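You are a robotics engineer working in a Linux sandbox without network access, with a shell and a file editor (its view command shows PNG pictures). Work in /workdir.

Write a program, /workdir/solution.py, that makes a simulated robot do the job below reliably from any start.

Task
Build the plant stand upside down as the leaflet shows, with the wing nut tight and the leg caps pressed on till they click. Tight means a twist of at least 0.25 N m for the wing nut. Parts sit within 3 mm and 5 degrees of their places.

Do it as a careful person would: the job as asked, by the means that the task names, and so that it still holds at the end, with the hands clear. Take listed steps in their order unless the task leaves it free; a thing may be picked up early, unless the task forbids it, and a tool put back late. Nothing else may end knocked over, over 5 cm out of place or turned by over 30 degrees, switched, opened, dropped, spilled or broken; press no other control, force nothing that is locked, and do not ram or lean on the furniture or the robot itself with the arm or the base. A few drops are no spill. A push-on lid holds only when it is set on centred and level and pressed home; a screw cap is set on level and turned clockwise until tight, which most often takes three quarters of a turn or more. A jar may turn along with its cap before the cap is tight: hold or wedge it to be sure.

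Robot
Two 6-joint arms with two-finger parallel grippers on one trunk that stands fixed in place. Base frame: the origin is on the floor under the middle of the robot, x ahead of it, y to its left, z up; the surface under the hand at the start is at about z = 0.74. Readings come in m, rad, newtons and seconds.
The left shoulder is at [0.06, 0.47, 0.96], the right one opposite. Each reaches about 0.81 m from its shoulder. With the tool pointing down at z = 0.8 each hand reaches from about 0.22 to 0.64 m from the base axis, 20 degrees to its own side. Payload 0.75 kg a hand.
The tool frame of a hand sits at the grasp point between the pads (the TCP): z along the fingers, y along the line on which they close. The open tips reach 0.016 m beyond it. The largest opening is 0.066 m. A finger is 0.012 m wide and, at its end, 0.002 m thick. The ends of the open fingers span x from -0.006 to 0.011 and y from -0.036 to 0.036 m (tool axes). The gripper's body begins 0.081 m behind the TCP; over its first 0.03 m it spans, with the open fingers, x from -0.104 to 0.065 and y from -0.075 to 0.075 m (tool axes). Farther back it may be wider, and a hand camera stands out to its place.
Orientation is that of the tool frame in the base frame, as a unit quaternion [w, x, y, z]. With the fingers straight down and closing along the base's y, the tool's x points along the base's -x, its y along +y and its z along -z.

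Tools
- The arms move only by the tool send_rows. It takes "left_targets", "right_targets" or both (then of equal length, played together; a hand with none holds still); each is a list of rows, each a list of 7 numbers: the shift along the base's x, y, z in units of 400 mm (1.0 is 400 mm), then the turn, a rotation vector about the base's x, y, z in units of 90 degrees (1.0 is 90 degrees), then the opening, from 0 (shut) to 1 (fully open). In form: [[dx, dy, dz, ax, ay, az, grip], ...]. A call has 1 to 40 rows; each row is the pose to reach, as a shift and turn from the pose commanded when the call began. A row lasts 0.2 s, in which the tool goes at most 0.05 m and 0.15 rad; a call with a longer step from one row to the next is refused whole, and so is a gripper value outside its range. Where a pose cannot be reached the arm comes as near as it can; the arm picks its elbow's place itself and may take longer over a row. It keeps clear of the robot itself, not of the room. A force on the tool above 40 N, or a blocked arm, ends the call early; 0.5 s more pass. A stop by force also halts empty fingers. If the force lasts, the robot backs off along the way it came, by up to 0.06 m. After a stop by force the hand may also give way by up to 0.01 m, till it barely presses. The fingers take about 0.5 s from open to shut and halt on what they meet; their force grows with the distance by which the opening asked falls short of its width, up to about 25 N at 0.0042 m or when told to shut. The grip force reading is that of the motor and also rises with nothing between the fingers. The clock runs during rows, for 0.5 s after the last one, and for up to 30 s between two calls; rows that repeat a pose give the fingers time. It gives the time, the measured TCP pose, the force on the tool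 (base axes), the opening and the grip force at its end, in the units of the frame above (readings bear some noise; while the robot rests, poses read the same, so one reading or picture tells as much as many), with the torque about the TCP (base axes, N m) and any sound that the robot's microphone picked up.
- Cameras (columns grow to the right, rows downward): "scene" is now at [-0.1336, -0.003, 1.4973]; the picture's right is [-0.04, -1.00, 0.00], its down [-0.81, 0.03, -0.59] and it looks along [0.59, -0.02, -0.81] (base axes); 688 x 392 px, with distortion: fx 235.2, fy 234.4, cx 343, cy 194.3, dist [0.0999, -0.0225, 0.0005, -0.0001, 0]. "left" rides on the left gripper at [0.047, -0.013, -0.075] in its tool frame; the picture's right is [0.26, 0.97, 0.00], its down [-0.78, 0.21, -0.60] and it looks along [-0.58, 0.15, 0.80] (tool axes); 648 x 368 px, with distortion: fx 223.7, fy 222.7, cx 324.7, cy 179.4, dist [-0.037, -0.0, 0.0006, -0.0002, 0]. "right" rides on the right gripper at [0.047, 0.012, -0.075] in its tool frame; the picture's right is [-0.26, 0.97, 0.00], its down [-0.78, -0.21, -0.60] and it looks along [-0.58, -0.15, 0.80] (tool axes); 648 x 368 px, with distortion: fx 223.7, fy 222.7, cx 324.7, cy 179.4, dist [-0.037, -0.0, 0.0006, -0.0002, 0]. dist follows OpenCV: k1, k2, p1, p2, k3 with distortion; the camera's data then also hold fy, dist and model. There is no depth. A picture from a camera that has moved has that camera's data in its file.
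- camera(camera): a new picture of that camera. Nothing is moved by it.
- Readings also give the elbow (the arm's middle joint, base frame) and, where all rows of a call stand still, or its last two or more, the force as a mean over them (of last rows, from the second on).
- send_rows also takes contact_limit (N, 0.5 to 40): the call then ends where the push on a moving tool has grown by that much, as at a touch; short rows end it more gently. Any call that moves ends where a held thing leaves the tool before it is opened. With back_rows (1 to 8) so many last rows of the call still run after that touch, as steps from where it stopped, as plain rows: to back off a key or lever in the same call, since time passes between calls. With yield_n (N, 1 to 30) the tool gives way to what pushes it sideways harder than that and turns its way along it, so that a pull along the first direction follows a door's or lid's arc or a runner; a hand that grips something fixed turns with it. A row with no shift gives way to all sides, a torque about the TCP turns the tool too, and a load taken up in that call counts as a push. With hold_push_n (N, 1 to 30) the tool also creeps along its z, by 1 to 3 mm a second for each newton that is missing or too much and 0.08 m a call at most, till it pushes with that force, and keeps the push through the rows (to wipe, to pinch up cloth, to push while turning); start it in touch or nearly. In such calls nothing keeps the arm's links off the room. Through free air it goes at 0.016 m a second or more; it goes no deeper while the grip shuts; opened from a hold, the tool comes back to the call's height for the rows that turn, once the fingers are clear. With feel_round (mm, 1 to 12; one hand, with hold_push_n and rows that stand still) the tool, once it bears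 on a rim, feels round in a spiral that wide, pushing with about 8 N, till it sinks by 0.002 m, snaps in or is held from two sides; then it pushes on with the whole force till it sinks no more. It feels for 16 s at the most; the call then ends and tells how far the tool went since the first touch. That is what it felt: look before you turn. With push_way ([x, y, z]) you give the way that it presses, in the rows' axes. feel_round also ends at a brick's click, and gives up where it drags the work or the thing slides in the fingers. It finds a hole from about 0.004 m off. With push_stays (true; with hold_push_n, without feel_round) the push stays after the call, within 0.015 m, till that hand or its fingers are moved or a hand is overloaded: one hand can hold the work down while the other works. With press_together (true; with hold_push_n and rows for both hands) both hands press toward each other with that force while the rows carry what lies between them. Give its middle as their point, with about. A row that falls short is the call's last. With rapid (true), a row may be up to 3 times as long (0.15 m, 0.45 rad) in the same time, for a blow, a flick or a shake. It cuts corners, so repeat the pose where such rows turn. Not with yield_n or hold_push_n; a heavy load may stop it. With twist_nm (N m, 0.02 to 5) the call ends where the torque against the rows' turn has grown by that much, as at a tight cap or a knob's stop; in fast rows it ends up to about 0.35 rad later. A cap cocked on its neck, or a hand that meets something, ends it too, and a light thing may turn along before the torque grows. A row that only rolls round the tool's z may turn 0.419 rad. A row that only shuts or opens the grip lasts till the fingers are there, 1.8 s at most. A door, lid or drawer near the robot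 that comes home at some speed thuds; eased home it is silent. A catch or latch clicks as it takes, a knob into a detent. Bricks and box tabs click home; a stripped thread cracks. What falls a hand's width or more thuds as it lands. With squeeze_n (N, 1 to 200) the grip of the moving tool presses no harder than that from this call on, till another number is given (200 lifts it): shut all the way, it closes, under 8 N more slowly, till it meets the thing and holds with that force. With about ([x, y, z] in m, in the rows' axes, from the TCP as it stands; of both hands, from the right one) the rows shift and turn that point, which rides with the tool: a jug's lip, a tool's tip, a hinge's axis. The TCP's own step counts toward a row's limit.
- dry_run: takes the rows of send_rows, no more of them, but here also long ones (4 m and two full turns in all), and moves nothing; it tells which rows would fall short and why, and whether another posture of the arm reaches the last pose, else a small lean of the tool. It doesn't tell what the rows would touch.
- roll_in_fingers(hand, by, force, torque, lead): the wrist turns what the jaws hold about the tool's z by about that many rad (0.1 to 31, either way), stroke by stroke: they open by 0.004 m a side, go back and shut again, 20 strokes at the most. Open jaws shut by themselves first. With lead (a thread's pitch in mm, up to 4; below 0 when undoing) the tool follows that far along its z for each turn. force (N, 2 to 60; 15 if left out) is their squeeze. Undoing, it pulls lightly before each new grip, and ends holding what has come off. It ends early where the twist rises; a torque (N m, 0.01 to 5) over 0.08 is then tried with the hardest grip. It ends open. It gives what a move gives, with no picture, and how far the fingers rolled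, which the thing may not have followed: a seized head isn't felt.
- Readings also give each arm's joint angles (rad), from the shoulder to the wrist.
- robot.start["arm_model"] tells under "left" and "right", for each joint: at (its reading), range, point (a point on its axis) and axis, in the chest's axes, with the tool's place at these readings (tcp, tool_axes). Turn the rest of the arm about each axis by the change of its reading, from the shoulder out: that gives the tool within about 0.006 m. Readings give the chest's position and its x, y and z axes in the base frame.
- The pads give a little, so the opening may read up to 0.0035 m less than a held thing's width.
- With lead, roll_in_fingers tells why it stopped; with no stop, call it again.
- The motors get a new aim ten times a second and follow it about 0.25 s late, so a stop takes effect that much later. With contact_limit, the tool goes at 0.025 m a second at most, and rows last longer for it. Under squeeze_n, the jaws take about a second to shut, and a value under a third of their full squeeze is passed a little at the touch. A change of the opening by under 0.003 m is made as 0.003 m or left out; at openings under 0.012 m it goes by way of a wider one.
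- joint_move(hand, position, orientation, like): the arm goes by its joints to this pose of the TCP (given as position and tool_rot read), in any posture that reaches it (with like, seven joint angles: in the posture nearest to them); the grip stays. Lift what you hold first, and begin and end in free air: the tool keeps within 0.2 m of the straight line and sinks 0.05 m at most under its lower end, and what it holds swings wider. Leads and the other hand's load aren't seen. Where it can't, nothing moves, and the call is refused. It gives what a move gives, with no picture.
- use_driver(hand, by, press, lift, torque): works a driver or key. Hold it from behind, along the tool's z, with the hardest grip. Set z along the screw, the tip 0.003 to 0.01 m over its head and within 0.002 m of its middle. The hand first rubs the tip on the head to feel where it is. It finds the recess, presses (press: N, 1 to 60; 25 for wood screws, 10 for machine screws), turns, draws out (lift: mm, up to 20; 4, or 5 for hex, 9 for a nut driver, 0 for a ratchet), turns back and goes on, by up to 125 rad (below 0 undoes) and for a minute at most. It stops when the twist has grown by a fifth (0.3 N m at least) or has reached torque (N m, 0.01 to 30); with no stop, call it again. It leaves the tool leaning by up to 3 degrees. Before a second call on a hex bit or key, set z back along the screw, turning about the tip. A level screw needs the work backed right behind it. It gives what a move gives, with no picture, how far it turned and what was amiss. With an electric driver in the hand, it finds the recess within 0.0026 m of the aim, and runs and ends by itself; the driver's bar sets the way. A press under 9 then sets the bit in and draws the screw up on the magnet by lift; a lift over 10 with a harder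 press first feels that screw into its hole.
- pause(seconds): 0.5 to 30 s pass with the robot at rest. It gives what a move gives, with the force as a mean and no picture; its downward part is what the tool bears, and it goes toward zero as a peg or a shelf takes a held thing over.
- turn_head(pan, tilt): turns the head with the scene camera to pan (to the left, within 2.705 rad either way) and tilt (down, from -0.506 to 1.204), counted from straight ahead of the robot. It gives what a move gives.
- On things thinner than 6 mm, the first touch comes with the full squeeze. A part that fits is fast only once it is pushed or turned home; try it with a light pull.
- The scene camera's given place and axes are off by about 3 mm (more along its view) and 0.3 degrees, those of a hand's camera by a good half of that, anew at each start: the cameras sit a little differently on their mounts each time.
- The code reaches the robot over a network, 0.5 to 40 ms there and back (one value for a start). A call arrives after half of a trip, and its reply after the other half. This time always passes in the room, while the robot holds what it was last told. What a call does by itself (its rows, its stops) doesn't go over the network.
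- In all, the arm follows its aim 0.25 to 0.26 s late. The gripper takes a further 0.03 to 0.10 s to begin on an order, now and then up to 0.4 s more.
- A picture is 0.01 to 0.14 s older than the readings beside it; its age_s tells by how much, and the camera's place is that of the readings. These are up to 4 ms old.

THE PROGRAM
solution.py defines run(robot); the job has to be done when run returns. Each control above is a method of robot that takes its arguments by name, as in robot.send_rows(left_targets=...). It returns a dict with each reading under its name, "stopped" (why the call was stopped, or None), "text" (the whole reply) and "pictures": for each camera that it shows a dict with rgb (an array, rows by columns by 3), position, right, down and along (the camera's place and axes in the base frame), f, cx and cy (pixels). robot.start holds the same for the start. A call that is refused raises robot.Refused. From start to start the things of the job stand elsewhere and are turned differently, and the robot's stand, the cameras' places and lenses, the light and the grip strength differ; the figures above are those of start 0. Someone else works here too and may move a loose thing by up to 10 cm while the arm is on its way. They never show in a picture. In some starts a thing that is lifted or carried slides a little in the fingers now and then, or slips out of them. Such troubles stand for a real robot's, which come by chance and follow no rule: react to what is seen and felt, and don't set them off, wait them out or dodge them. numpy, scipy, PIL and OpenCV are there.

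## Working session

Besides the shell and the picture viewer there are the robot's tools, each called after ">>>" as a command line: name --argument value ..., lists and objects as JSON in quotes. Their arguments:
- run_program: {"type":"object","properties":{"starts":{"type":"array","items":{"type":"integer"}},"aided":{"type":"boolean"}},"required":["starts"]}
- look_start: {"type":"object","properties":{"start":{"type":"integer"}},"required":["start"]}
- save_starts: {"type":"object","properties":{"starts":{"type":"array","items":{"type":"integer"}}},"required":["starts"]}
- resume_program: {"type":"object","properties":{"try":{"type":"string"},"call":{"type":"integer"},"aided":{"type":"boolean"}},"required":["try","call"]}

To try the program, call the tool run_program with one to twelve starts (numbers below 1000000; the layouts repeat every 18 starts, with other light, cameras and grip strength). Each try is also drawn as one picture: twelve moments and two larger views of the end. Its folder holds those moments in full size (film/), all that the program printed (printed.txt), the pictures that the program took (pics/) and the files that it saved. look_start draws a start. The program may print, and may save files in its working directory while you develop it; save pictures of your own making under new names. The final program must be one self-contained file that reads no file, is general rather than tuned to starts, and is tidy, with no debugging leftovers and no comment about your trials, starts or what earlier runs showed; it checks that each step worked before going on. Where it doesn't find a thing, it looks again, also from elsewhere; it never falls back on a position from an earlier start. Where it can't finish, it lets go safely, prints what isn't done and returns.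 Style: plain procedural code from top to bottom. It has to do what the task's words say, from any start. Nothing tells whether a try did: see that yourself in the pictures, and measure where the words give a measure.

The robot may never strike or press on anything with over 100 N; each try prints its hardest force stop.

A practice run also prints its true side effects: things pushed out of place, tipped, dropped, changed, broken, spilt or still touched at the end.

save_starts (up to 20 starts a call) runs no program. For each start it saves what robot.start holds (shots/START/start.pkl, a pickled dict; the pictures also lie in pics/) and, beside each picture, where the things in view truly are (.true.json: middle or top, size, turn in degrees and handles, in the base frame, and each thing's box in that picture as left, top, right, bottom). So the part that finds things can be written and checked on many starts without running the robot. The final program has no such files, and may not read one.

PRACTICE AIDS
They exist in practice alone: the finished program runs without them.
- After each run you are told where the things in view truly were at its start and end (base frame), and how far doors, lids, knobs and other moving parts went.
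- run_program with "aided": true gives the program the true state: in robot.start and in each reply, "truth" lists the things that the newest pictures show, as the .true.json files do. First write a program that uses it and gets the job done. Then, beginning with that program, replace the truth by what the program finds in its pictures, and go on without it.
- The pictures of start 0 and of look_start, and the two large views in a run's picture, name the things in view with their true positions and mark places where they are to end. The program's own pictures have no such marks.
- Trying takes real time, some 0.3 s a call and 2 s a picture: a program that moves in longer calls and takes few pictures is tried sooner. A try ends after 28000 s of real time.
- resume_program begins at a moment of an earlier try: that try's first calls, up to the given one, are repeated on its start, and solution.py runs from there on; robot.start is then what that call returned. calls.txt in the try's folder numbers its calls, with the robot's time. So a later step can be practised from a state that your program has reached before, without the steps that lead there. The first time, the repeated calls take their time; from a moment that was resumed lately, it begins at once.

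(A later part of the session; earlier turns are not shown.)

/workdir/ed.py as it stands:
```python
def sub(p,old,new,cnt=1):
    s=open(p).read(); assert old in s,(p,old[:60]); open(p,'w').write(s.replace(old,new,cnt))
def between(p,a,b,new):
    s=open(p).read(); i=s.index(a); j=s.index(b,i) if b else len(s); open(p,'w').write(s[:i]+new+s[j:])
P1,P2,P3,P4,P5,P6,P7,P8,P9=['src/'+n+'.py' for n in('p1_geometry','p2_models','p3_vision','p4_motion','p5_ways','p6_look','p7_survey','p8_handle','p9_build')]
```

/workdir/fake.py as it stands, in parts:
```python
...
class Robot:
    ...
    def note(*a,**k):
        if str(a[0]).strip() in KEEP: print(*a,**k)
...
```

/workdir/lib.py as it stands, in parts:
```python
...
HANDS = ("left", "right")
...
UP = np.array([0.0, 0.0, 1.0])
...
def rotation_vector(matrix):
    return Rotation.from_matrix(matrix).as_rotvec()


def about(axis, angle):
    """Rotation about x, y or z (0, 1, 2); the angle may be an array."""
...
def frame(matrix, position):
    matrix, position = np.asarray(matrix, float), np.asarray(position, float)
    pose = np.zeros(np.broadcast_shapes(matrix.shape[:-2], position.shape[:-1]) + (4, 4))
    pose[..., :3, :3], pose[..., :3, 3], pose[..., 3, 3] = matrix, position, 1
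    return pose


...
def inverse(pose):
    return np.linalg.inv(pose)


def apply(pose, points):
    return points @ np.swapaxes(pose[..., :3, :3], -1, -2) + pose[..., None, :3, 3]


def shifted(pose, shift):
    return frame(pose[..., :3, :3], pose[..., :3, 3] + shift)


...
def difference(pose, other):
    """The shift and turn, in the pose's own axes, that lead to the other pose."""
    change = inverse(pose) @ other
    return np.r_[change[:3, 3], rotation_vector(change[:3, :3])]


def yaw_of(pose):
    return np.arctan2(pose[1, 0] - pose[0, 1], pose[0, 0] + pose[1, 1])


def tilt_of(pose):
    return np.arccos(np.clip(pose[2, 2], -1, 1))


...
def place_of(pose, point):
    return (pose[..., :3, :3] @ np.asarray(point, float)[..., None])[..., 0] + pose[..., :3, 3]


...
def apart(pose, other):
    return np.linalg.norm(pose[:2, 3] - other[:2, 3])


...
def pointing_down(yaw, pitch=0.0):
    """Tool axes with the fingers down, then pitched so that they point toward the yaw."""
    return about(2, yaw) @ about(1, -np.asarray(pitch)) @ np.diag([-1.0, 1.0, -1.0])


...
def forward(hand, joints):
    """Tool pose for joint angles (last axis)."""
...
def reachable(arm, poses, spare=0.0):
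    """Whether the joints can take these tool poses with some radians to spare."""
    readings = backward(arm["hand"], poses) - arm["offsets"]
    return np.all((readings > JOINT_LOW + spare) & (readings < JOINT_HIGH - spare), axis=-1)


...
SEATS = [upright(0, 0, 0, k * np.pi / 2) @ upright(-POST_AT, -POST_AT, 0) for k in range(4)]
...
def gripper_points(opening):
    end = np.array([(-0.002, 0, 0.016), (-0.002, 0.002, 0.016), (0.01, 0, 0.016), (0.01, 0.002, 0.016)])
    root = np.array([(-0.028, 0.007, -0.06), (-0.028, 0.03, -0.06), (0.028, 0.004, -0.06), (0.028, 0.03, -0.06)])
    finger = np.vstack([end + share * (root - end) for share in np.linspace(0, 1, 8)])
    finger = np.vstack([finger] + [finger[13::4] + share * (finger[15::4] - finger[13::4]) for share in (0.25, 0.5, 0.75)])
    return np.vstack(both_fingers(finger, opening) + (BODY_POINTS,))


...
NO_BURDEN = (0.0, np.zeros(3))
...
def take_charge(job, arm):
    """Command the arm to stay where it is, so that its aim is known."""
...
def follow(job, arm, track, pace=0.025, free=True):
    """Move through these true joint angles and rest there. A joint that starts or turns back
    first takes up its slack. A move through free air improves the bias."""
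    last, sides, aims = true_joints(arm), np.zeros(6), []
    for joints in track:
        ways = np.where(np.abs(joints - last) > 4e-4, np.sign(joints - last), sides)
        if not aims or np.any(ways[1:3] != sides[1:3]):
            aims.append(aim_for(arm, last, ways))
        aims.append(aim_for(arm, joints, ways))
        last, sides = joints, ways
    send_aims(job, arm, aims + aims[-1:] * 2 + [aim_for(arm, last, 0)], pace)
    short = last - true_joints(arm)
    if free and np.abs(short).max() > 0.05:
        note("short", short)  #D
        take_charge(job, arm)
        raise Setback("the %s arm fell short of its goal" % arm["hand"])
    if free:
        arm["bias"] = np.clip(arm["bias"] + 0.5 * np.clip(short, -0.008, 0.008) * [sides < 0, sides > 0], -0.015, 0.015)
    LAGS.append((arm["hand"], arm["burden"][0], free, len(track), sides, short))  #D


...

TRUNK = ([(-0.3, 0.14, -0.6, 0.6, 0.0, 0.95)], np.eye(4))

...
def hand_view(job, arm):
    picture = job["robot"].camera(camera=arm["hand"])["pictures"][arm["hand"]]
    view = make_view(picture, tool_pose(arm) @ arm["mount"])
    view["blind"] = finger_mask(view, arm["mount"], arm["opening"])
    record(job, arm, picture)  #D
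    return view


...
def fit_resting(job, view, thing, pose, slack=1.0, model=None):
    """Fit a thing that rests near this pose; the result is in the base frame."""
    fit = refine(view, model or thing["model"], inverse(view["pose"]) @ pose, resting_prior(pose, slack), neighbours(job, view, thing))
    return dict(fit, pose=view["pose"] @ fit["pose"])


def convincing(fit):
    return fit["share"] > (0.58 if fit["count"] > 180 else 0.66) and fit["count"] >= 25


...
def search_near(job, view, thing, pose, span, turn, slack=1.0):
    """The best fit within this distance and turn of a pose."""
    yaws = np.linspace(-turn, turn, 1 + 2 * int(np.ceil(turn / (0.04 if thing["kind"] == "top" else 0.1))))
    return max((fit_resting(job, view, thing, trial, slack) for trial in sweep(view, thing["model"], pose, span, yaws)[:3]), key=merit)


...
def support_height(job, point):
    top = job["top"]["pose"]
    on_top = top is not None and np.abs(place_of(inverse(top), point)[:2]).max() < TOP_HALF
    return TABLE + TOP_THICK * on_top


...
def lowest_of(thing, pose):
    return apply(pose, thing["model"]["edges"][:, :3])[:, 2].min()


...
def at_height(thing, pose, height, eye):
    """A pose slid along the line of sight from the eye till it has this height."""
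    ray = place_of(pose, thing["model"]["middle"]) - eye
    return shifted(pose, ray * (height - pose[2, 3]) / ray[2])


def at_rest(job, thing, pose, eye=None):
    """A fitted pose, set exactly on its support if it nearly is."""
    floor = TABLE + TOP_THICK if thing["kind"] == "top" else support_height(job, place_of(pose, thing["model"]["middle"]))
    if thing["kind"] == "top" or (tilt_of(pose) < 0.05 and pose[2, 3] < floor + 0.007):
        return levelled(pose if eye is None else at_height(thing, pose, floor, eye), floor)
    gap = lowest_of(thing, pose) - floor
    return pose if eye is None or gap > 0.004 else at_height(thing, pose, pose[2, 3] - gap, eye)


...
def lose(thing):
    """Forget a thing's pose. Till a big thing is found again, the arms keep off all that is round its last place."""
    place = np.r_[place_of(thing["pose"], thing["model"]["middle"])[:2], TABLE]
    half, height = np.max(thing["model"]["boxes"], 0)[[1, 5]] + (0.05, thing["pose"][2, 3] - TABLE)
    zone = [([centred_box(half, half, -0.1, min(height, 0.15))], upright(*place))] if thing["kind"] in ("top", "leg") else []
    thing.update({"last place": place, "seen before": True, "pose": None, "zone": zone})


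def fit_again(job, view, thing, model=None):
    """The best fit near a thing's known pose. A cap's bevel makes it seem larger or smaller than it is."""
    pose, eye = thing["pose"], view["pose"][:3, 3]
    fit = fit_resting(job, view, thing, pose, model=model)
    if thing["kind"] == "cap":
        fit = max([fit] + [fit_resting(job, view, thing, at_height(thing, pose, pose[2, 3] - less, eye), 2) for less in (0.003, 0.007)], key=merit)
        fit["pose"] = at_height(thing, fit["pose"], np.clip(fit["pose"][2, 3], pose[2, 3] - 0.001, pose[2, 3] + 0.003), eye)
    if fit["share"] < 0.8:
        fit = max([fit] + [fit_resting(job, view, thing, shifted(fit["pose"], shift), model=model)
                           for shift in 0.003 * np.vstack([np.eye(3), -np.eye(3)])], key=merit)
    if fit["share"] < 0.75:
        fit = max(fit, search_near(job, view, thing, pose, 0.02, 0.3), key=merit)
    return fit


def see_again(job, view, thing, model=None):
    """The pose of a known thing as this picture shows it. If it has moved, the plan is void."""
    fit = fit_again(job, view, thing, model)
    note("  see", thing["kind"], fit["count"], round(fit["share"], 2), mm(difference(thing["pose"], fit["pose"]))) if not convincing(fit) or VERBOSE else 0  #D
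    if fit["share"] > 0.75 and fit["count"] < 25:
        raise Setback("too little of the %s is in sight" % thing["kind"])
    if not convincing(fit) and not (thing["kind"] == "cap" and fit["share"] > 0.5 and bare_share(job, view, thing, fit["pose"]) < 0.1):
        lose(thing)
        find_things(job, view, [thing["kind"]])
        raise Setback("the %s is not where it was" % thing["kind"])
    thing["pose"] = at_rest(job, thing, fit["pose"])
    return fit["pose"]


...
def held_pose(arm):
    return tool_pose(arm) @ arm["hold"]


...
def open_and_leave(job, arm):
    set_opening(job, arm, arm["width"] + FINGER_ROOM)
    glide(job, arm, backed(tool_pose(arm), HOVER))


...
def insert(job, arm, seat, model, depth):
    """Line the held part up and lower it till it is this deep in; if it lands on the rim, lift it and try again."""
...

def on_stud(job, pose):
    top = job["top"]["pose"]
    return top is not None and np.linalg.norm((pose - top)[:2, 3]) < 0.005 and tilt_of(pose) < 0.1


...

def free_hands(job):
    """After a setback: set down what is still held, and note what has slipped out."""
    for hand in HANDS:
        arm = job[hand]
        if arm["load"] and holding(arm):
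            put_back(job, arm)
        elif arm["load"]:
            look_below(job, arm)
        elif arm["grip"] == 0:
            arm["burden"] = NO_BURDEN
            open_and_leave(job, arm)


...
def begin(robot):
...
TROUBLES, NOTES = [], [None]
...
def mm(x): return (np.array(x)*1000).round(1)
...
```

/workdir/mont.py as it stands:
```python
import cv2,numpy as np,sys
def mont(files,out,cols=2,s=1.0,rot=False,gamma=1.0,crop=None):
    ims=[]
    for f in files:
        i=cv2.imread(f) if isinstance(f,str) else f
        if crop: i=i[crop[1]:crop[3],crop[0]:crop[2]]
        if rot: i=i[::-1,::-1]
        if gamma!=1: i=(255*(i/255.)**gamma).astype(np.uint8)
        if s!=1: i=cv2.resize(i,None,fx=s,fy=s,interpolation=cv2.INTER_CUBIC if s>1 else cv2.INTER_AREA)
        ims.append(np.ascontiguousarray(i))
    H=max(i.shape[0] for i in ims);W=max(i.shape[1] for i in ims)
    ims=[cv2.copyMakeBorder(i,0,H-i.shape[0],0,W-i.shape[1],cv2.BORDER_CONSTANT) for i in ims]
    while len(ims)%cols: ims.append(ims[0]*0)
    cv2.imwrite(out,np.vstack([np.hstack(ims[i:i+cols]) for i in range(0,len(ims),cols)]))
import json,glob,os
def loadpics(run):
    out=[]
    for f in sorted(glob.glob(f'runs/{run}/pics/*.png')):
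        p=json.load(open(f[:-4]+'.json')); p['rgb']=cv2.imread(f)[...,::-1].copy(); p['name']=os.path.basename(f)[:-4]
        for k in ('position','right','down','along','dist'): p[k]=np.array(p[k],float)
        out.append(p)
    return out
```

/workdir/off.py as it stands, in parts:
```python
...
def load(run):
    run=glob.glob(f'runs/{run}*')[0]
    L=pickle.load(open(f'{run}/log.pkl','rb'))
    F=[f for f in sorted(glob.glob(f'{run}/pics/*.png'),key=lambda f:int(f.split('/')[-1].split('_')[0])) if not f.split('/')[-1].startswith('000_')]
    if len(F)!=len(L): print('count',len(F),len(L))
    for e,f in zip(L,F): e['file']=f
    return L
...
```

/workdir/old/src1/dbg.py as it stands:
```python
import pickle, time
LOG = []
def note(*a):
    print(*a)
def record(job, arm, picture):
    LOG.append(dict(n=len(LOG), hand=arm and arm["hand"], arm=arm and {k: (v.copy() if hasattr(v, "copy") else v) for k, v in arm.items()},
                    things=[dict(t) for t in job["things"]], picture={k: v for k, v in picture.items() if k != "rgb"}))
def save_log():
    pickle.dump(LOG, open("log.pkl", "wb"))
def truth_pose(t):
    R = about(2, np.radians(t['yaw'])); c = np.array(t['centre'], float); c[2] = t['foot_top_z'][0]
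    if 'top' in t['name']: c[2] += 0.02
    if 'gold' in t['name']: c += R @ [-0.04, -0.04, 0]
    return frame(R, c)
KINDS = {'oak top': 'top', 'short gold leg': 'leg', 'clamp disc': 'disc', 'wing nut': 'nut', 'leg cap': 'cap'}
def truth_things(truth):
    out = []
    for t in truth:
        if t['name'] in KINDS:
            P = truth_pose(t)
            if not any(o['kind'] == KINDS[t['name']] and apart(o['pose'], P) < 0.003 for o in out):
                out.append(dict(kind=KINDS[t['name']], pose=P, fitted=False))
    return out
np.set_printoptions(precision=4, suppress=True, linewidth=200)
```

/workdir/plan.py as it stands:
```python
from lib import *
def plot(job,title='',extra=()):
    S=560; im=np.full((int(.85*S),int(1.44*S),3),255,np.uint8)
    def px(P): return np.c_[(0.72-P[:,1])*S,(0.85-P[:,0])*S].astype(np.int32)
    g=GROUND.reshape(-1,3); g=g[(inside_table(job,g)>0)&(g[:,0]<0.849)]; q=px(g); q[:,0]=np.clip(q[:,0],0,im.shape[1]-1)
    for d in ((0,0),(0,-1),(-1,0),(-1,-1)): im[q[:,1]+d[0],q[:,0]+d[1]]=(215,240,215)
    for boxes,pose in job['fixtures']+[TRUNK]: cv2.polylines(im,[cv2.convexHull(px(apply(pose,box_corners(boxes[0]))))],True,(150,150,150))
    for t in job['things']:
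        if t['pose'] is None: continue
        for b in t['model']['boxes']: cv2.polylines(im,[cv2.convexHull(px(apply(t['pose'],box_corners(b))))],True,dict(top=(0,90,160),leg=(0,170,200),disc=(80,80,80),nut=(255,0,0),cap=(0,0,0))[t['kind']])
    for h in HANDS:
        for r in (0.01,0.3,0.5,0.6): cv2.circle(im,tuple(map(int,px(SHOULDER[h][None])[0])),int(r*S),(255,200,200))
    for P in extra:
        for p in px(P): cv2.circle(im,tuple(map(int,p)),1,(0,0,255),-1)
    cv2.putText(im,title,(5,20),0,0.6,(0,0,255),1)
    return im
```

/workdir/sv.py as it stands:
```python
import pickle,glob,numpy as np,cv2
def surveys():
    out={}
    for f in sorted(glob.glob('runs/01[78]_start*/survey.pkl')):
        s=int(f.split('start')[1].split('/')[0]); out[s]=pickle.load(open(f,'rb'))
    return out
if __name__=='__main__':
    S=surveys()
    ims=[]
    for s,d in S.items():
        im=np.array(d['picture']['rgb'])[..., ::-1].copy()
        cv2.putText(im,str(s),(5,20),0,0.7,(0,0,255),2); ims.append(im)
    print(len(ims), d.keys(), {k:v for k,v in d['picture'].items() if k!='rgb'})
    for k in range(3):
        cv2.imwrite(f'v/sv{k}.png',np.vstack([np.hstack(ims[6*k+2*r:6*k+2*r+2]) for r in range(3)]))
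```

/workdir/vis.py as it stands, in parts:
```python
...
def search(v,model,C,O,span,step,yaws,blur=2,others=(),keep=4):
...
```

```bash
cd /workdir && cat build.py && cat > src/xbody.py <<'E'

def run(robot):
    NOTES[0] = open("notes.txt", "w")
    job = begin(robot)
    out = []
    for hand in HANDS:
        arm = job[hand]; sg = 1 if hand == "left" else -1
        origin = forward(hand, arm["aim"])
        for y in (0.0, 0.1, 0.18, 0.28, 0.38, 0.47, 0.56):
            for z in (0.755, 0.8, 0.85):
                for yaw in (0, 1, 2, 3):
                    for lean in (0, 0.4):
                        axes = pointing_down(0, lean) @ about(2, yaw * np.pi / 2 - (0.2 if yaw == 2 else 0) * sg)
                        xs = np.arange(0.36, 0.165, -0.005)
                        poses = frame(np.array([axes] * len(xs)), np.c_[xs, np.full(len(xs), y * sg), np.full(len(xs), z)])
                        ok = reachable(arm, poses, 0.02)
                        if ok.sum() < 3 or (hand == "right" and z > 0.76): continue
                        poses = poses[ok][:39]
                        rows = np.c_[(poses[:, :3, 3] - origin[:3, 3]) / 0.4, rotation_vector(poses[:, :3, :3] @ origin[:3, :3].T) / (np.pi / 2), np.ones(len(poses))]
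                        try:
                            text = robot.dry_run(**{hand + "_targets": rows.tolist()})["text"]
                        except robot.Refused as e:
                            text = "REFUSED " + str(e)
                        out.append((hand, y, z, yaw, lean, poses, text))
    pickle.dump(out, open("body.pkl", "wb"))
    print(out[0][-1][:600]); print(out[20][-1][:600])
E
python build.py xbody
```

```text
import sys,glob
main=sys.argv[1] if len(sys.argv)>1 else None
parts=sorted(glob.glob('/workdir/src/p*.py'))
txt=''.join(open(p).read() for p in parts)
if main=='final':
    txt=''.join(l for l in txt.splitlines(True) if not l.rstrip().endswith('#D'))
else:
    txt+=open('/workdir/src/dbg.py').read()
    open('/workdir/lib.py','w').write(txt)
    for m in sys.argv[1:]: txt+=open(f'/workdir/src/{m}.py').read()
open('/workdir/solution.py','w').write(txt)
compile(txt,'solution.py','exec')
```

>>> run_program --starts '[0]' --aided true

```text
start 0: the program ran to its end; ended at 7 s after 214 calls; force stops 0; side effects: none; picture: runs/025_start0/film.png
truly, at the start (base frame, m): oak top middle [0.486, -0.124, 0.764], turned 17.0 degrees; short gold leg middle [0.348, 0.148, 0.8], turned -111.0 degrees; short gold leg middle [0.325, -0.562, 0.8], turned 140.0 degrees; short gold leg middle [0.499, -0.385, 0.8], turned -90.0 degrees; short gold leg middle [0.495, 0.159, 0.8], turned -159.0 degrees; clamp disc middle [0.326, 0.296, 0.748], turned 9.0 degrees; leg cap middle [0.295, -0.368, 0.75], turned -114.0 degrees; leg cap middle [0.266, -0.261, 0.75], turned -3.0 degrees; leg cap middle [0.315, -0.306, 0.75], turned 44.0 degrees; leg cap middle [0.626, -0.364, 0.75], turned 89.0 degrees; wing nut middle [0.502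, 0.375, 0.753], turned -33.0 degrees
truly, at the end (base frame, m): oak top middle [0.486, -0.124, 0.764], turned 17.0 degrees; short gold leg middle [0.348, 0.148, 0.8], turned -111.0 degrees; short gold leg middle [0.325, -0.562, 0.8], turned 140.0 degrees; short gold leg middle [0.499, -0.385, 0.8], turned -90.0 degrees; short gold leg middle [0.495, 0.159, 0.8], turned -159.0 degrees; clamp disc middle [0.326, 0.296, 0.748], turned 9.0 degrees; leg cap middle [0.295, -0.368, 0.75], turned -114.0 degrees; leg cap middle [0.266, -0.261, 0.75], turned -3.0 degrees; leg cap middle [0.315, -0.306, 0.75], turned 44.0 degrees; leg cap middle [0.626, -0.364, 0.75], turned 89.0 degrees; wing nut middle [0.502, 0.375, 0.753], turned -33.0 degrees
left hand would fall short: row 26, 27, 28, 29, 30, 31, 32, 33, 34, 35, 36, 37, 38, 39 (row 26: the arm would meet the robot's body; short by 0.004 m and 0.0 rad; no clear posture reaches the last pose from here)
left hand would fall short: row 36, 37, 38, 39 (row 36: the arm would meet the robot's body; short by 0.003 m and 0.0 rad; no clear posture reaches the last pose from here)
```

```bash
cd /workdir && cat > v/body2.py <<'E'
import sys; sys.path.insert(0,'/workdir')
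from off import *
import re
out=pickle.load(open('runs/025_start0/body.pkl','rb'))
for hand,y,z,yaw,lean,poses,text in out:
    m=re.search(r"\(row (\d+): ([^;]*);",text)
    k=int(m.group(1))-1 if m else len(poses)-1
    P=apply(poses[k],gripper_points(0.066)); P=P[P[:,2]<0.97]; j=P[:,0].argmin()
    if z<0.76 or 'body' in text: print(hand[0],y,z,yaw,lean,'tcp x %.3f'%poses[k,0,3],'min',P[j].round(3),(m.group(2)[-12:] if m else 'ok'))
E
python v/body2.py | awk '{print}' | head -150
```

```text
l 0.0 0.755 0 0 tcp x 0.235 min [ 0.17  -0.075  0.885] robot's body
l 0.0 0.755 0 0.4 tcp x 0.265 min [ 0.143 -0.035  0.953] robot's body
l 0.0 0.755 1 0 tcp x 0.250 min [ 0.175 -0.05   0.885] robot's body
l 0.0 0.755 1 0.4 tcp x 0.280 min [ 0.158 -0.035  0.953] robot's body
l 0.0 0.755 2 0 tcp x 0.210 min [0.102 0.009 0.885] robot's body
l 0.0 0.755 2 0.4 tcp x 0.325 min [0.175 0.009 0.833] robot's body
l 0.0 0.755 3 0 tcp x 0.250 min [0.175 0.05  0.885] robot's body
l 0.0 0.755 3 0.4 tcp x 0.215 min [0.093 0.035 0.953] robot's body
l 0.0 0.8 0 0 tcp x 0.190 min [ 0.125 -0.075  0.93 ] robot's body
l 0.0 0.8 0 0.4 tcp x 0.215 min [ 0.105 -0.075  0.894] robot's body
l 0.0 0.8 1 0 tcp x 0.230 min [ 0.155 -0.05   0.93 ] robot's body
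l 0.0 0.8 1 0.4 tcp x 0.250 min [ 0.13  -0.05   0.891] robot's body
l 0.0 0.8 2 0 tcp x 0.205 min [0.097 0.009 0.93 ] robot's body
l 0.0 0.8 2 0.4 tcp x 0.225 min [0.075 0.009 0.878] robot's body
l 0.0 0.8 3 0 tcp x 0.230 min [0.155 0.05  0.93 ] robot's body
l 0.0 0.85 0 0 tcp x 0.180 min [ 0.115 -0.075  0.956] robot's body
l 0.0 0.85 0 0.4 tcp x 0.175 min [ 0.065 -0.075  0.944] robot's body
l 0.0 0.85 1 0 tcp x 0.205 min [ 0.13  -0.05   0.956] robot's body
l 0.0 0.85 1 0.4 tcp x 0.210 min [ 0.09  -0.05   0.941] robot's body
l 0.0 0.85 2 0 tcp x 0.185 min [0.077 0.009 0.956] robot's body
l 0.0 0.85 2 0.4 tcp x 0.175 min [0.025 0.009 0.928] robot's body
l 0.0 0.85 3 0 tcp x 0.205 min [0.13  0.05  0.956] robot's body
l 0.1 0.755 0 0 tcp x 0.235 min [0.17  0.025 0.885] robot's body
l 0.1 0.755 0 0.4 tcp x 0.265 min [0.143 0.065 0.953] robot's body
l 0.1 0.755 1 0 tcp x 0.250 min [0.175 0.05  0.885] robot's body
l 0.1 0.755 1 0.4 tcp x 0.280 min [0.158 0.065 0.953] robot's body
l 0.1 0.755 2 0 tcp x 0.210 min [0.102 0.109 0.885] robot's body
l 0.1 0.755 2 0.4 tcp x 0.325 min [0.175 0.109 0.833] robot's body
l 0.1 0.755 3 0 tcp x 0.250 min [0.175 0.15  0.885] robot's body
l 0.1 0.755 3 0.4 tcp x 0.280 min [0.158 0.135 0.953] he shoulder)
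l 0.1 0.8 0 0 tcp x 0.190 min [0.125 0.025 0.93 ] robot's body
l 0.1 0.8 0 0.4 tcp x 0.215 min [0.105 0.025 0.894] robot's body
l 0.1 0.8 1 0 tcp x 0.230 min [0.155 0.05  0.93 ] robot's body
l 0.1 0.8 1 0.4 tcp x 0.250 min [0.13  0.05  0.891] robot's body
l 0.1 0.8 2 0 tcp x 0.205 min [0.097 0.109 0.93 ] robot's body
l 0.1 0.8 2 0.4 tcp x 0.225 min [0.075 0.109 0.878] robot's body
l 0.1 0.8 3 0 tcp x 0.230 min [0.155 0.15  0.93 ] robot's body
l 0.1 0.85 0 0 tcp x 0.180 min [0.115 0.025 0.956] robot's body
l 0.1 0.85 0 0.4 tcp x 0.175 min [0.065 0.025 0.944] robot's body
l 0.1 0.85 1 0 tcp x 0.205 min [0.13  0.05  0.956] robot's body
l 0.1 0.85 1 0.4 tcp x 0.210 min [0.09  0.05  0.941] robot's body
l 0.1 0.85 2 0 tcp x 0.185 min [0.077 0.109 0.956] robot's body
l 0.1 0.85 2 0.4 tcp x 0.175 min [0.025 0.109 0.928] robot's body
l 0.1 0.85 3 0 tcp x 0.205 min [0.13  0.15  0.956] robot's body
l 0.18 0.755 0 0 tcp x 0.235 min [0.17  0.105 0.885] robot's body
l 0.18 0.755 0 0.4 tcp x 0.265 min [0.143 0.145 0.953] robot's body
l 0.18 0.755 1 0 tcp x 0.250 min [0.175 0.13  0.885] robot's body
l 0.18 0.755 1 0.4 tcp x 0.280 min [0.158 0.145 0.953] robot's body
l 0.18 0.755 2 0 tcp x 0.210 min [0.102 0.189 0.885] robot's body
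l 0.18 0.755 2 0.4 tcp x 0.325 min [0.175 0.189 0.833] robot's body
l 0.18 0.755 3 0 tcp x 0.250 min [0.175 0.23  0.885] robot's body
l 0.18 0.755 3 0.4 tcp x 0.325 min [0.203 0.215 0.953] he shoulder)
l 0.18 0.8 0 0 tcp x 0.190 min [0.125 0.105 0.93 ] robot's body
l 0.18 0.8 0 0.4 tcp x 0.215 min [0.105 0.105 0.894] robot's body
l 0.18 0.8 1 0 tcp x 0.230 min [0.155 0.13  0.93 ] robot's body
l 0.18 0.8 1 0.4 tcp x 0.250 min [0.13  0.13  0.891] robot's body
l 0.18 0.8 2 0 tcp x 0.205 min [0.097 0.189 0.93 ] robot's body
l 0.18 0.8 2 0.4 tcp x 0.225 min [0.075 0.189 0.878] robot's body
l 0.18 0.8 3 0 tcp x 0.230 min [0.155 0.23  0.93 ] robot's body
l 0.18 0.85 0 0 tcp x 0.180 min [0.115 0.105 0.956] robot's body
l 0.18 0.85 0 0.4 tcp x 0.175 min [0.065 0.105 0.944] robot's body
l 0.18 0.85 1 0 tcp x 0.205 min [0.13  0.13  0.956] robot's body
l 0.18 0.85 1 0.4 tcp x 0.210 min [0.09  0.13  0.941] robot's body
l 0.18 0.85 2 0 tcp x 0.185 min [0.077 0.189 0.956] robot's body
l 0.18 0.85 2 0.4 tcp x 0.175 min [0.025 0.189 0.928] robot's body
l 0.18 0.85 3 0 tcp x 0.205 min [0.13  0.23  0.956] robot's body
l 0.28 0.755 0 0 tcp x 0.235 min [0.17  0.205 0.885] robot's body
l 0.28 0.755 0 0.4 tcp x 0.265 min [0.143 0.245 0.953] robot's body
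l 0.28 0.755 1 0 tcp x 0.250 min [0.175 0.23  0.885] robot's body
l 0.28 0.755 1 0.4 tcp x 0.280 min [0.158 0.245 0.953] robot's body
l 0.28 0.755 2 0 tcp x 0.210 min [0.102 0.289 0.885] robot's body
l 0.28 0.755 2 0.4 tcp x 0.325 min [0.175 0.289 0.833] robot's body
l 0.28 0.755 3 0 tcp x 0.250 min [0.175 0.33  0.885] robot's body
l 0.28 0.755 3 0.4 tcp x 0.360 min [0.238 0.315 0.953] he shoulder)
l 0.28 0.8 0 0 tcp x 0.190 min [0.125 0.205 0.93 ] robot's body
l 0.28 0.8 0 0.4 tcp x 0.215 min [0.105 0.205 0.894] robot's body
l 0.28 0.8 1 0 tcp x 0.230 min [0.155 0.23  0.93 ] robot's body
l 0.28 0.8 1 0.4 tcp x 0.250 min [0.13  0.23  0.891] robot's body
l 0.28 0.8 2 0 tcp x 0.205 min [0.097 0.289 0.93 ] robot's body
l 0.28 0.8 2 0.4 tcp x 0.225 min [0.075 0.289 0.878] robot's body
l 0.28 0.8 3 0 tcp x 0.230 min [0.155 0.33  0.93 ] robot's body
l 0.28 0.85 0 0 tcp x 0.180 min [0.115 0.205 0.956] robot's body
l 0.28 0.85 0 0.4 tcp x 0.175 min [0.065 0.205 0.944] robot's body
l 0.28 0.85 1 0 tcp x 0.205 min [0.13  0.23  0.956] robot's body
l 0.28 0.85 1 0.4 tcp x 0.210 min [0.09  0.23  0.941] robot's body
l 0.28 0.85 2 0 tcp x 0.185 min [0.077 0.289 0.956] robot's body
l 0.28 0.85 2 0.4 tcp x 0.175 min [0.025 0.289 0.928] robot's body
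l 0.28 0.85 3 0 tcp x 0.205 min [0.13  0.33  0.956] robot's body
l 0.38 0.755 0 0 tcp x 0.235 min [0.17  0.305 0.885] robot's body
l 0.38 0.755 0 0.4 tcp x 0.270 min [0.148 0.345 0.953] ok
l 0.38 0.755 1 0 tcp x 0.250 min [0.175 0.33  0.885] robot's body
l 0.38 0.755 1 0.4 tcp x 0.280 min [0.158 0.345 0.953] robot's body
l 0.38 0.755 2 0 tcp x 0.235 min [0.127 0.389 0.885] robot's body
l 0.38 0.755 2 0.4 tcp x 0.320 min [0.17  0.389 0.833] robot's body
l 0.38 0.755 3 0 tcp x 0.250 min [0.175 0.43  0.885] robot's body
l 0.38 0.755 3 0.4 tcp x 0.320 min [0.198 0.415 0.953] he shoulder)
l 0.38 0.8 0 0 tcp x 0.190 min [0.125 0.305 0.93 ] robot's body
l 0.38 0.8 1 0 tcp x 0.230 min [0.155 0.33  0.93 ] robot's body
l 0.38 0.8 1 0.4 tcp x 0.250 min [0.13  0.33  0.891] robot's body
l 0.38 0.8 2 0 tcp x 0.205 min [0.097 0.389 0.93 ] robot's body
l 0.38 0.8 2 0.4 tcp x 0.270 min [0.12  0.389 0.878] robot's body
l 0.38 0.8 3 0 tcp x 0.230 min [0.155 0.43  0.93 ] robot's body
l 0.38 0.85 0 0 tcp x 0.180 min [0.115 0.305 0.956] robot's body
l 0.38 0.85 1 0 tcp x 0.205 min [0.13  0.33  0.956] robot's body
l 0.38 0.85 1 0.4 tcp x 0.230 min [0.11  0.33  0.941] robot's body
l 0.38 0.85 2 0 tcp x 0.190 min [0.082 0.389 0.956] robot's body
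l 0.38 0.85 2 0.4 tcp x 0.215 min [0.065 0.389 0.928] robot's body
l 0.38 0.85 3 0 tcp x 0.205 min [0.13  0.43  0.956] robot's body
l 0.38 0.85 3 0.4 tcp x 0.235 min [0.115 0.43  0.941] robot's body
l 0.47 0.755 0 0 tcp x 0.235 min [0.17  0.395 0.885] robot's body
l 0.47 0.755 1 0 tcp x 0.250 min [0.175 0.42  0.885] robot's body
l 0.47 0.755 2 0 tcp x 0.275 min [0.167 0.479 0.885] robot's body
l 0.47 0.755 3 0 tcp x 0.250 min [0.175 0.52  0.885] robot's body
l 0.47 0.8 0 0 tcp x 0.220 min [0.155 0.395 0.93 ] robot's body
l 0.47 0.8 1 0 tcp x 0.240 min [0.165 0.42  0.93 ] robot's body
l 0.47 0.8 2 0 tcp x 0.255 min [0.147 0.479 0.93 ] robot's body
l 0.47 0.8 3 0 tcp x 0.240 min [0.165 0.52  0.93 ] robot's body
l 0.47 0.85 0 0 tcp x 0.185 min [0.12  0.395 0.956] robot's body
l 0.47 0.85 1 0 tcp x 0.220 min [0.145 0.42  0.956] robot's body
l 0.47 0.85 1 0.4 tcp x 0.255 min [0.135 0.42  0.941] robot's body
l 0.47 0.85 2 0 tcp x 0.215 min [0.107 0.479 0.956] robot's body
l 0.47 0.85 2 0.4 tcp x 0.285 min [0.135 0.479 0.928] robot's body
l 0.47 0.85 3 0 tcp x 0.220 min [0.145 0.52  0.956] robot's body
l 0.47 0.85 3 0.4 tcp x 0.255 min [0.135 0.52  0.941] robot's body
l 0.56 0.755 0 0 tcp x 0.235 min [0.17  0.485 0.885] robot's body
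l 0.56 0.755 0 0.4 tcp x 0.320 min [0.198 0.525 0.953] this posture
l 0.56 0.755 1 0 tcp x 0.250 min [0.175 0.51  0.885] robot's body
l 0.56 0.755 1 0.4 tcp x 0.320 min [0.198 0.525 0.953] this posture
l 0.56 0.755 2 0 tcp x 0.280 min [0.172 0.569 0.885] he shoulder)
l 0.56 0.755 2 0.4 tcp x 0.320 min [0.17  0.569 0.833] this posture
l 0.56 0.755 3 0 tcp x 0.250 min [0.175 0.61  0.885] robot's body
l 0.56 0.755 3 0.4 tcp x 0.280 min [0.158 0.595 0.953] robot's body
l 0.56 0.8 0 0 tcp x 0.205 min [0.14  0.485 0.93 ] robot's body
l 0.56 0.8 0 0.4 tcp x 0.240 min [0.13  0.485 0.894] robot's body
l 0.56 0.8 1 0 tcp x 0.230 min [0.155 0.51  0.93 ] robot's body
l 0.56 0.8 2 0.4 tcp x 0.275 min [0.125 0.569 0.878] robot's body
l 0.56 0.8 3 0 tcp x 0.230 min [0.155 0.61  0.93 ] robot's body
l 0.56 0.8 3 0.4 tcp x 0.250 min [0.13  0.61  0.891] robot's body
l 0.56 0.85 0 0 tcp x 0.180 min [0.115 0.485 0.956] robot's body
l 0.56 0.85 0 0.4 tcp x 0.215 min [0.105 0.485 0.944] robot's body
l 0.56 0.85 1 0 tcp x 0.210 min [0.135 0.51  0.956] robot's body
l 0.56 0.85 1 0.4 tcp x 0.235 min [0.115 0.51  0.941] robot's body
l 0.56 0.85 3 0 tcp x 0.210 min [0.135 0.61  0.956] robot's body
l 0.56 0.85 3 0.4 tcp x 0.230 min [0.11  0.61  0.941] robot's body
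r 0.0 0.755 0 0 tcp x 0.235 min [ 0.17  -0.075  0.885] robot's body
r 0.0 0.755 0 0.4 tcp x 0.265 min [ 0.143 -0.035  0.953] robot's body
r 0.0 0.755 1 0 tcp x 0.250 min [ 0.175 -0.05   0.885] robot's body
r 0.0 0.755 1 0.4 tcp x 0.215 min [ 0.093 -0.035  0.953] robot's body
r 0.0 0.755 2 0 tcp x 0.210 min [ 0.102 -0.009  0.885] robot's body
r 0.0 0.755 2 0.4 tcp x 0.325 min [ 0.175 -0.009  0.833] robot's body
```

```bash
cd /workdir && cat > v/e.py <<'E'
import sys; sys.path.insert(0,'/workdir')
from ed import *
sub(P5, "TRUNK = ([(-0.3, 0.14, -0.6, 0.6, 0.0, 0.95)], np.eye(4))", "TRUNK = ([(-0.3, 0.14, -0.6, 0.6, 0.0, 0.95), (-0.3, 0.176, -0.7, 0.7, 0.0, 0.855)], np.eye(4))")
sub(P4, """        note("short", short)  #D
        take_charge(job, arm)""", """        note("short", short)  #D
        arm["bumps"].append(forward(arm["hand"], last))
        take_charge(job, arm)""")
between(P9, "def on_stud(job, pose):", "def free_hands(job):", '''def on_axis(job, pose, seats):
    """Whether a thing stands upright on the axis of one of these seats."""
    top = job["top"]["pose"]
    return top is not None and tilt_of(pose) < 0.15 and any(apart(pose, top @ seat) < 0.005 for seat in seats)


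def look_below(job, arm):
    """What has slipped out may lie right below the fingers, on its seat even; if not, it has to be looked for."""
    thing, pose, kind = arm["load"], held_pose(arm), arm["load"]["kind"]
    thing.update(dropped=thing is not job["top"], pose=pose)
    lose(thing)
    arm.update(load=None, burden=NO_BURDEN, stuck=False)
    open_and_leave(job, arm)
    view = hand_view(job, arm)
    fit = max((fit_resting(job, view, thing, shifted(pose, -UP * fall), 3) for fall in np.arange(0, 0.04, 0.006)), key=merit)
    note("  below", fit["count"], round(fit["share"], 2), mm(difference(pose, fit["pose"])))  #D
    seated = on_axis(job, fit["pose"], SEATS if kind in ("leg", "cap") else [np.eye(4)])
    landed = kind != "cap" and lowest_of(thing, fit["pose"]) < support_height(job, fit["pose"][:3, 3]) + 0.015
    if convincing(fit) and (seated or landed):
        thing.update(pose=at_rest(job, thing, fit["pose"]), dropped=kind not in ("top", "cap"), threaded=kind == "nut" and seated)


''')
E
cat ed.py; python v/e.py && grep -n "on_stud\|def free_hands" src/p*.py; python build.py xrun && (time python fake.py 18 19 20 21 22 23 24 25 26 > v/f1.txt 2>&1 &  python fake.py 27 28 29 30 31 32 33 34 35 > v/f2.txt 2>&1; wait); tail -n 30 v/f1.txt v/f2.txt | cut -c1-200
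```

```text
def sub(p,old,new,cnt=1):
    s=open(p).read(); assert old in s,(p,old[:60]); open(p,'w').write(s.replace(old,new,cnt))
def between(p,a,b,new):
    s=open(p).read(); i=s.index(a); j=s.index(b,i) if b else len(s); open(p,'w').write(s[:i]+new+s[j:])
P1,P2,P3,P4,P5,P6,P7,P8,P9=['src/'+n+'.py' for n in('p1_geometry','p2_models','p3_vision','p4_motion','p5_ways','p6_look','p7_survey','p8_handle','p9_build')]
src/p9_build.py:506:def free_hands(job):
==> v/f1.txt <==
 bring left leg cost 1.58 torque 7.0 r 0.427
 bring right leg cost 1.58 torque 8.5 r 0.546
 relocate right leg to [ 0.51  -0.333  0.74 ]
 bring right leg cost 0.77 torque 6.7 r 0.427
 bring left disc cost 0.4 torque 5.9 r 0.561
 bring left nut cost 0.61 torque 5.6 r 0.557
 bring left cap cost 0.07 torque 5.4 r 0.547
 bring left cap cost 0.05 torque 3.9 r 0.427
 bring right cap cost 0.07 torque 5.4 r 0.547
 bring right cap cost 0.05 torque 3.9 r 0.427
time 12 calls 237
# 26
site [ 0.37 -0.01] 2 0.555 now 0.605 []
 relocate right cap to [0.311 0.001 0.76 ]
 relocate right cap to [ 0.359 -0.069  0.76 ]
 relocate left cap to [0.344 0.344 0.74 ]
 relocate left cap to [0.428 0.344 0.74 ]
 bring left leg cost 1.71 torque 8.5 r 0.546
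 bring left leg cost 0.83 torque 7.0 r 0.443
 bring right leg cost 1.81 torque 8.6 r 0.552
 drag right leg to [ 0.534 -0.255  0.74 ]
tight way right -0.06
 bring right leg cost 0.69 torque 6.6 r 0.421
 bring left disc cost 0.4 torque 6.0 r 0.574
 bring left nut cost 0.59 torque 5.8 r 0.571
 bring left cap cost 0.07 torque 5.4 r 0.551
 bring left cap cost 0.05 torque 4.1 r 0.444
 bring right cap cost 0.06 torque 5.5 r 0.557
 bring right cap cost 0.06 torque 3.9 r 0.421
time 21 calls 220

==> v/f2.txt <==
 bring right leg cost 1.62 torque 8.5 r 0.546
 bring right leg cost 1.58 torque 7.1 r 0.419
 bring left disc cost 0.4 torque 6.0 r 0.569
 bring left nut cost 0.59 torque 5.7 r 0.566
 bring left cap cost 0.07 torque 5.4 r 0.547
 bring left cap cost 0.05 torque 4.1 r 0.439
 bring right cap cost 0.06 torque 5.4 r 0.547
 bring right cap cost 0.06 torque 3.8 r 0.417
time 12 calls 207
# 35
site [ 0.38 -0.01] 2 0.579 now inf ['leg']
 relocate left leg to [0.328 0.184 0.74 ]
site [ 0.38 -0.01] 2 0.579 now inf []
 relocate right cap to [ 0.32  -0.006  0.76 ]
 relocate right cap to [0.384 0.05  0.76 ]
 relocate left cap to [0.484 0.232 0.74 ]
 relocate left cap to [0.288 0.316 0.74 ]
 bring left leg cost 1.51 torque 8.3 r 0.537
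 drag left leg to [0.551 0.422 0.74 ]
 bring left leg cost 0.84 torque 7.2 r 0.454
 bring right leg cost 2.32 torque 9.1 r 0.577
 bring right leg cost 0.68 torque 6.7 r 0.425
 bring left disc cost 0.41 torque 6.1 r 0.58
 relocate left nut to [0.568 0.288 0.74 ]
 bring left nut cost 0.58 torque 5.8 r 0.576
 bring left cap cost 0.06 torque 5.3 r 0.542
 bring left cap cost 0.04 torque 4.3 r 0.456
 bring right cap cost 0.24 torque 5.6 r 0.576
 bring right cap cost 0.07 torque 3.9 r 0.425
time 15 calls 248
real	2m40.892s
user	2m38.130s
sys	0m1.542s
```

```bash
cd /workdir && grep -n "FAILED\|SETBACK\|Error\|Stopped" v/f1.txt v/f2.txt | head; grep -c "^#" v/f1.txt v/f2.txt; grep -A22 "^# 23" v/f1.txt | cut -c1-120; python build.py xdrop xplan
```

```text
v/f1.txt:9
v/f2.txt:9
# 23
site [0.36 0.  ] 2 0.545 now 0.633 ['leg', 'leg']
 relocate right leg to [ 0.416 -0.24   0.74 ]
site [0.36 0.  ] 2 0.545 now 0.633 ['leg']
 relocate right leg to [ 0.521 -0.419  0.74 ]
site [0.36 0.  ] 2 0.545 now 0.633 []
 relocate right cap to [0.302 0.016 0.76 ]
 relocate right cap to [ 0.344 -0.058  0.76 ]
 relocate left cap to [0.428 0.232 0.74 ]
 relocate left cap to [0.428 0.344 0.74 ]
 bring left leg cost 1.65 torque 8.5 r 0.546
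 bring left leg cost 1.58 torque 7.0 r 0.427
 bring right leg cost 1.6 torque 8.4 r 0.542
 bring right leg cost 0.69 torque 6.7 r 0.426
 bring left disc cost 0.4 torque 5.9 r 0.561
 relocate left nut to [0.372 0.456 0.74 ]
 bring left nut cost 0.61 torque 5.6 r 0.557
 bring left cap cost 0.07 torque 5.4 r 0.547
 bring left cap cost 0.05 torque 3.9 r 0.427
 bring right cap cost 0.07 torque 5.4 r 0.547
 bring right cap cost 0.05 torque 3.9 r 0.427
time 15 calls 241
# 24
```

>>> resume_program --try "022_start82" --call 543 --aided true

```text
start 82: the program ran to its end; ended at 2219 s after 594 calls; force stops 1, the hardest at 43 N; side effects: none; picture: runs/026_start82/film.png
truly, at the start (base frame, m): oak top middle [0.474, -0.06, 0.764], turned 77.0 degrees; short gold leg middle [0.39, 0.202, 0.8], turned -91.0 degrees; short gold leg middle [0.43, -0.307, 0.8], turned 21.0 degrees; short gold leg middle [0.689, -0.444, 0.8], turned -111.0 degrees; short gold leg middle [0.688, 0.243, 0.8], turned -127.0 degrees; clamp disc middle [0.518, 0.369, 0.748], turned -136.0 degrees; leg cap middle [0.559, -0.284, 0.75], turned 70.0 degrees; leg cap middle [0.504, -0.483, 0.75], turned 176.0 degrees; leg cap middle [0.619, -0.248, 0.75], turned 94.0 degrees; leg cap middle [0.369, -0.44, 0.75], turned -63.0 degrees; wing nut middle [0.545, 0.256, 0.753], turned -111.0 degrees
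truly, at the end (base frame, m): oak top middle [0.391, 0.035, 0.764], turned 78.0 degrees; short gold leg middle [0.46, 0.078, 0.82], turned 168.0 degrees; short gold leg middle [0.435, -0.033, 0.82], turned 78.0 degrees; short gold leg middle [0.324, -0.009, 0.82], turned -12.0 degrees; short gold leg middle [0.348, 0.102, 0.82], turned -102.0 degrees; clamp disc middle [0.392, 0.034, 0.771], turned 166.0 degrees; leg cap middle [0.507, 0.108, 0.876], turned -13.0 degrees; leg cap middle [0.465, -0.081, 0.876], turned -102.0 degrees; leg cap middle [0.318, 0.15, 0.876], turned 77.0 degrees; leg cap middle [0.276, -0.039, 0.876], turned -102.0 degrees; wing nut middle [0.391, 0.035, 0.791], turned 158.0 degrees; stop pin middle [0.37, 0.89, 0.77], turned -90.0 degrees; stop pin middle [0.42, 0.89, 0.77], turned -90.0 degrees; stop pin middle [0.47, 0.89, 0.77], turned -90.0 degrees; stop pin middle [0.37, 0.94, 0.77], turned -90.0 degrees; pin holder middle [0.42, 0.915, 0.751], turned -90.0 degrees
built
4 setbacks
```

```bash
cd /workdir && grep -n "SETBACK\|DROP\|TEXT\|tip \|felt\|mouth\|==" runs/026_start82/notes.txt | cut -c1-200
```

```text
2:DROP cap (0.42, 0.3) 0.13
3:TEXT heard: thud
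6:DROP cap (0.33, 0.21) 0.15
7:TEXT heard: thud
9:== fit_cap call 569 t 1
14:  felt [21.8 21.8]
15:  mouth 29.9 [50.3 61.7 63.1 75.4]
16: tip left cap 3.14 to [0.34  0.325 0.754]
20:  felt [18.6 22.1]
21: tip left cap 1.57 to [0.345 0.317 0.741]
22:SETBACK the cap needs another grasp call 636
23:== fit_cap call 636 t 7
24: tip left cap 1.8 to [0.346 0.319 0.744]
29:  felt [22.1 22.1]
30:  mouth 56.9 [49.6 54.2 64.4 69.9]
33:  felt [18.2 22.1]
34: tip left cap 1.57 to [0.457 0.262 0.743]
38:  felt [21.8 22.1]
39:  mouth 9.0 [59.  70.4 77.  79.6]
40: tip left cap 3.14 to [0.46  0.269 0.754]
45:  felt [18.2 22.1]
46: tip left cap 1.57 to [0.456 0.261 0.741]
51:  felt [22.1 22.1]
52:  mouth 51.6 [45.  53.9 56.7 62.3]
59:TEXT heard: snap
63:== fit_cap call 824 t 17
71:TEXT heard: snap
76:DROP cap (0.42, -0.3) 0.13
77:TEXT heard: thud
80:DROP cap (0.4, -0.03) 0.15
81:TEXT heard: thud
83:== fit_cap call 881 t 20
88:  felt [18.6 22.1]
89: tip right cap 1.57 to [ 0.429 -0.272  0.741]
93:  felt [22.1 22.1]
94:  mouth 59.6 [55.3 58.9 61.6 63.6]
101:  felt [21.8 21.8]
102:  mouth 19.7 [ 76.8  94.8  98.9 103.9]
103: tip right cap 3.14 to [ 0.316 -0.226  0.754]
104:SETBACK the cap needs another grasp call 986
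105:== fit_cap call 986 t 28
106: tip right cap 3.45 to [ 0.316 -0.225  0.759]
107:TEXT stopped in row 4 (right hand): the force on the tool passed its limit at 43 N (the readings are from after the stop); the commanded pose is now the measured one
108:SETBACK the right arm was stopped: stopped in row 4 (right hand): the force on the tool passed its limit at 43 N (the readings are from after the stop); the commanded pose is now the measured one 
109:== fit_cap call 994 t 29
110: tip right cap 3.45 to [ 0.316 -0.225  0.759]
111:SETBACK the cap needs another grasp call 997
112:== fit_cap call 997 t 30
113: tip right cap 3.3 to [ 0.319 -0.225  0.756]
117:  felt [18.9 22.1]
118: tip right cap 1.57 to [ 0.316 -0.217  0.741]
122:  felt [22.1 22.1]
123:  mouth 72.7 [63.1 73.2 79.  94.7]
130:TEXT heard: snap
134:== fit_cap call 1102 t 34
142:TEXT heard: snap
146:== withdraw call 1136 t 35
```

```bash
cd /workdir && cat > v/e.py <<'E'
import sys; sys.path.insert(0,'/workdir')
from ed import *
sub(P7, """    return pose if eye is None or gap > 0.004 else at_height(thing, pose, pose[2, 3] - gap, eye)
""", """    if gap > 0.004:
        return pose
    return shifted(pose, -UP * gap) if eye is None else at_height(thing, pose, pose[2, 3] - gap, eye)
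""")
between(P7, "def fit_again(job, view, thing, model=None):", "def see_again(", '''def fit_again(job, view, thing, model=None):
    """The best fit near a thing's known pose. A cap's bevel makes it seem larger, smaller or more tilted than it is."""
    pose, eye, middle = thing["pose"], view["pose"][:3, 3], thing["model"]["middle"]
    fit = fit_resting(job, view, thing, pose, model=model)
    if thing["kind"] == "cap":
        fit = max([fit] + [fit_resting(job, view, thing, at_height(thing, pose, pose[2, 3] - less, eye), 2) for less in (0.003, 0.007)], key=merit)
    if fit["share"] < 0.8:
        fit = max([fit] + [fit_resting(job, view, thing, shifted(fit["pose"], shift), model=model)
                           for shift in 0.003 * np.vstack([np.eye(3), -np.eye(3)])], key=merit)
    if fit["share"] < 0.75:
        fit = max(fit, search_near(job, view, thing, pose, 0.02, 0.3), key=merit)
    if thing["kind"] == "cap":
        axes = fit["pose"][:3, :3] if thing["dropped"] else about(2, yaw_of(fit["pose"] @ inverse(pose))) @ pose[:3, :3]
        seen = frame(axes, place_of(fit["pose"], middle) - axes @ middle)
        fit["pose"] = at_height(thing, seen, np.clip(seen[2, 3], pose[2, 3] - 0.001, pose[2, 3] + 0.003), eye)
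    return fit


''')
E
python v/e.py && python build.py xrun
```

```text
(no output)
```

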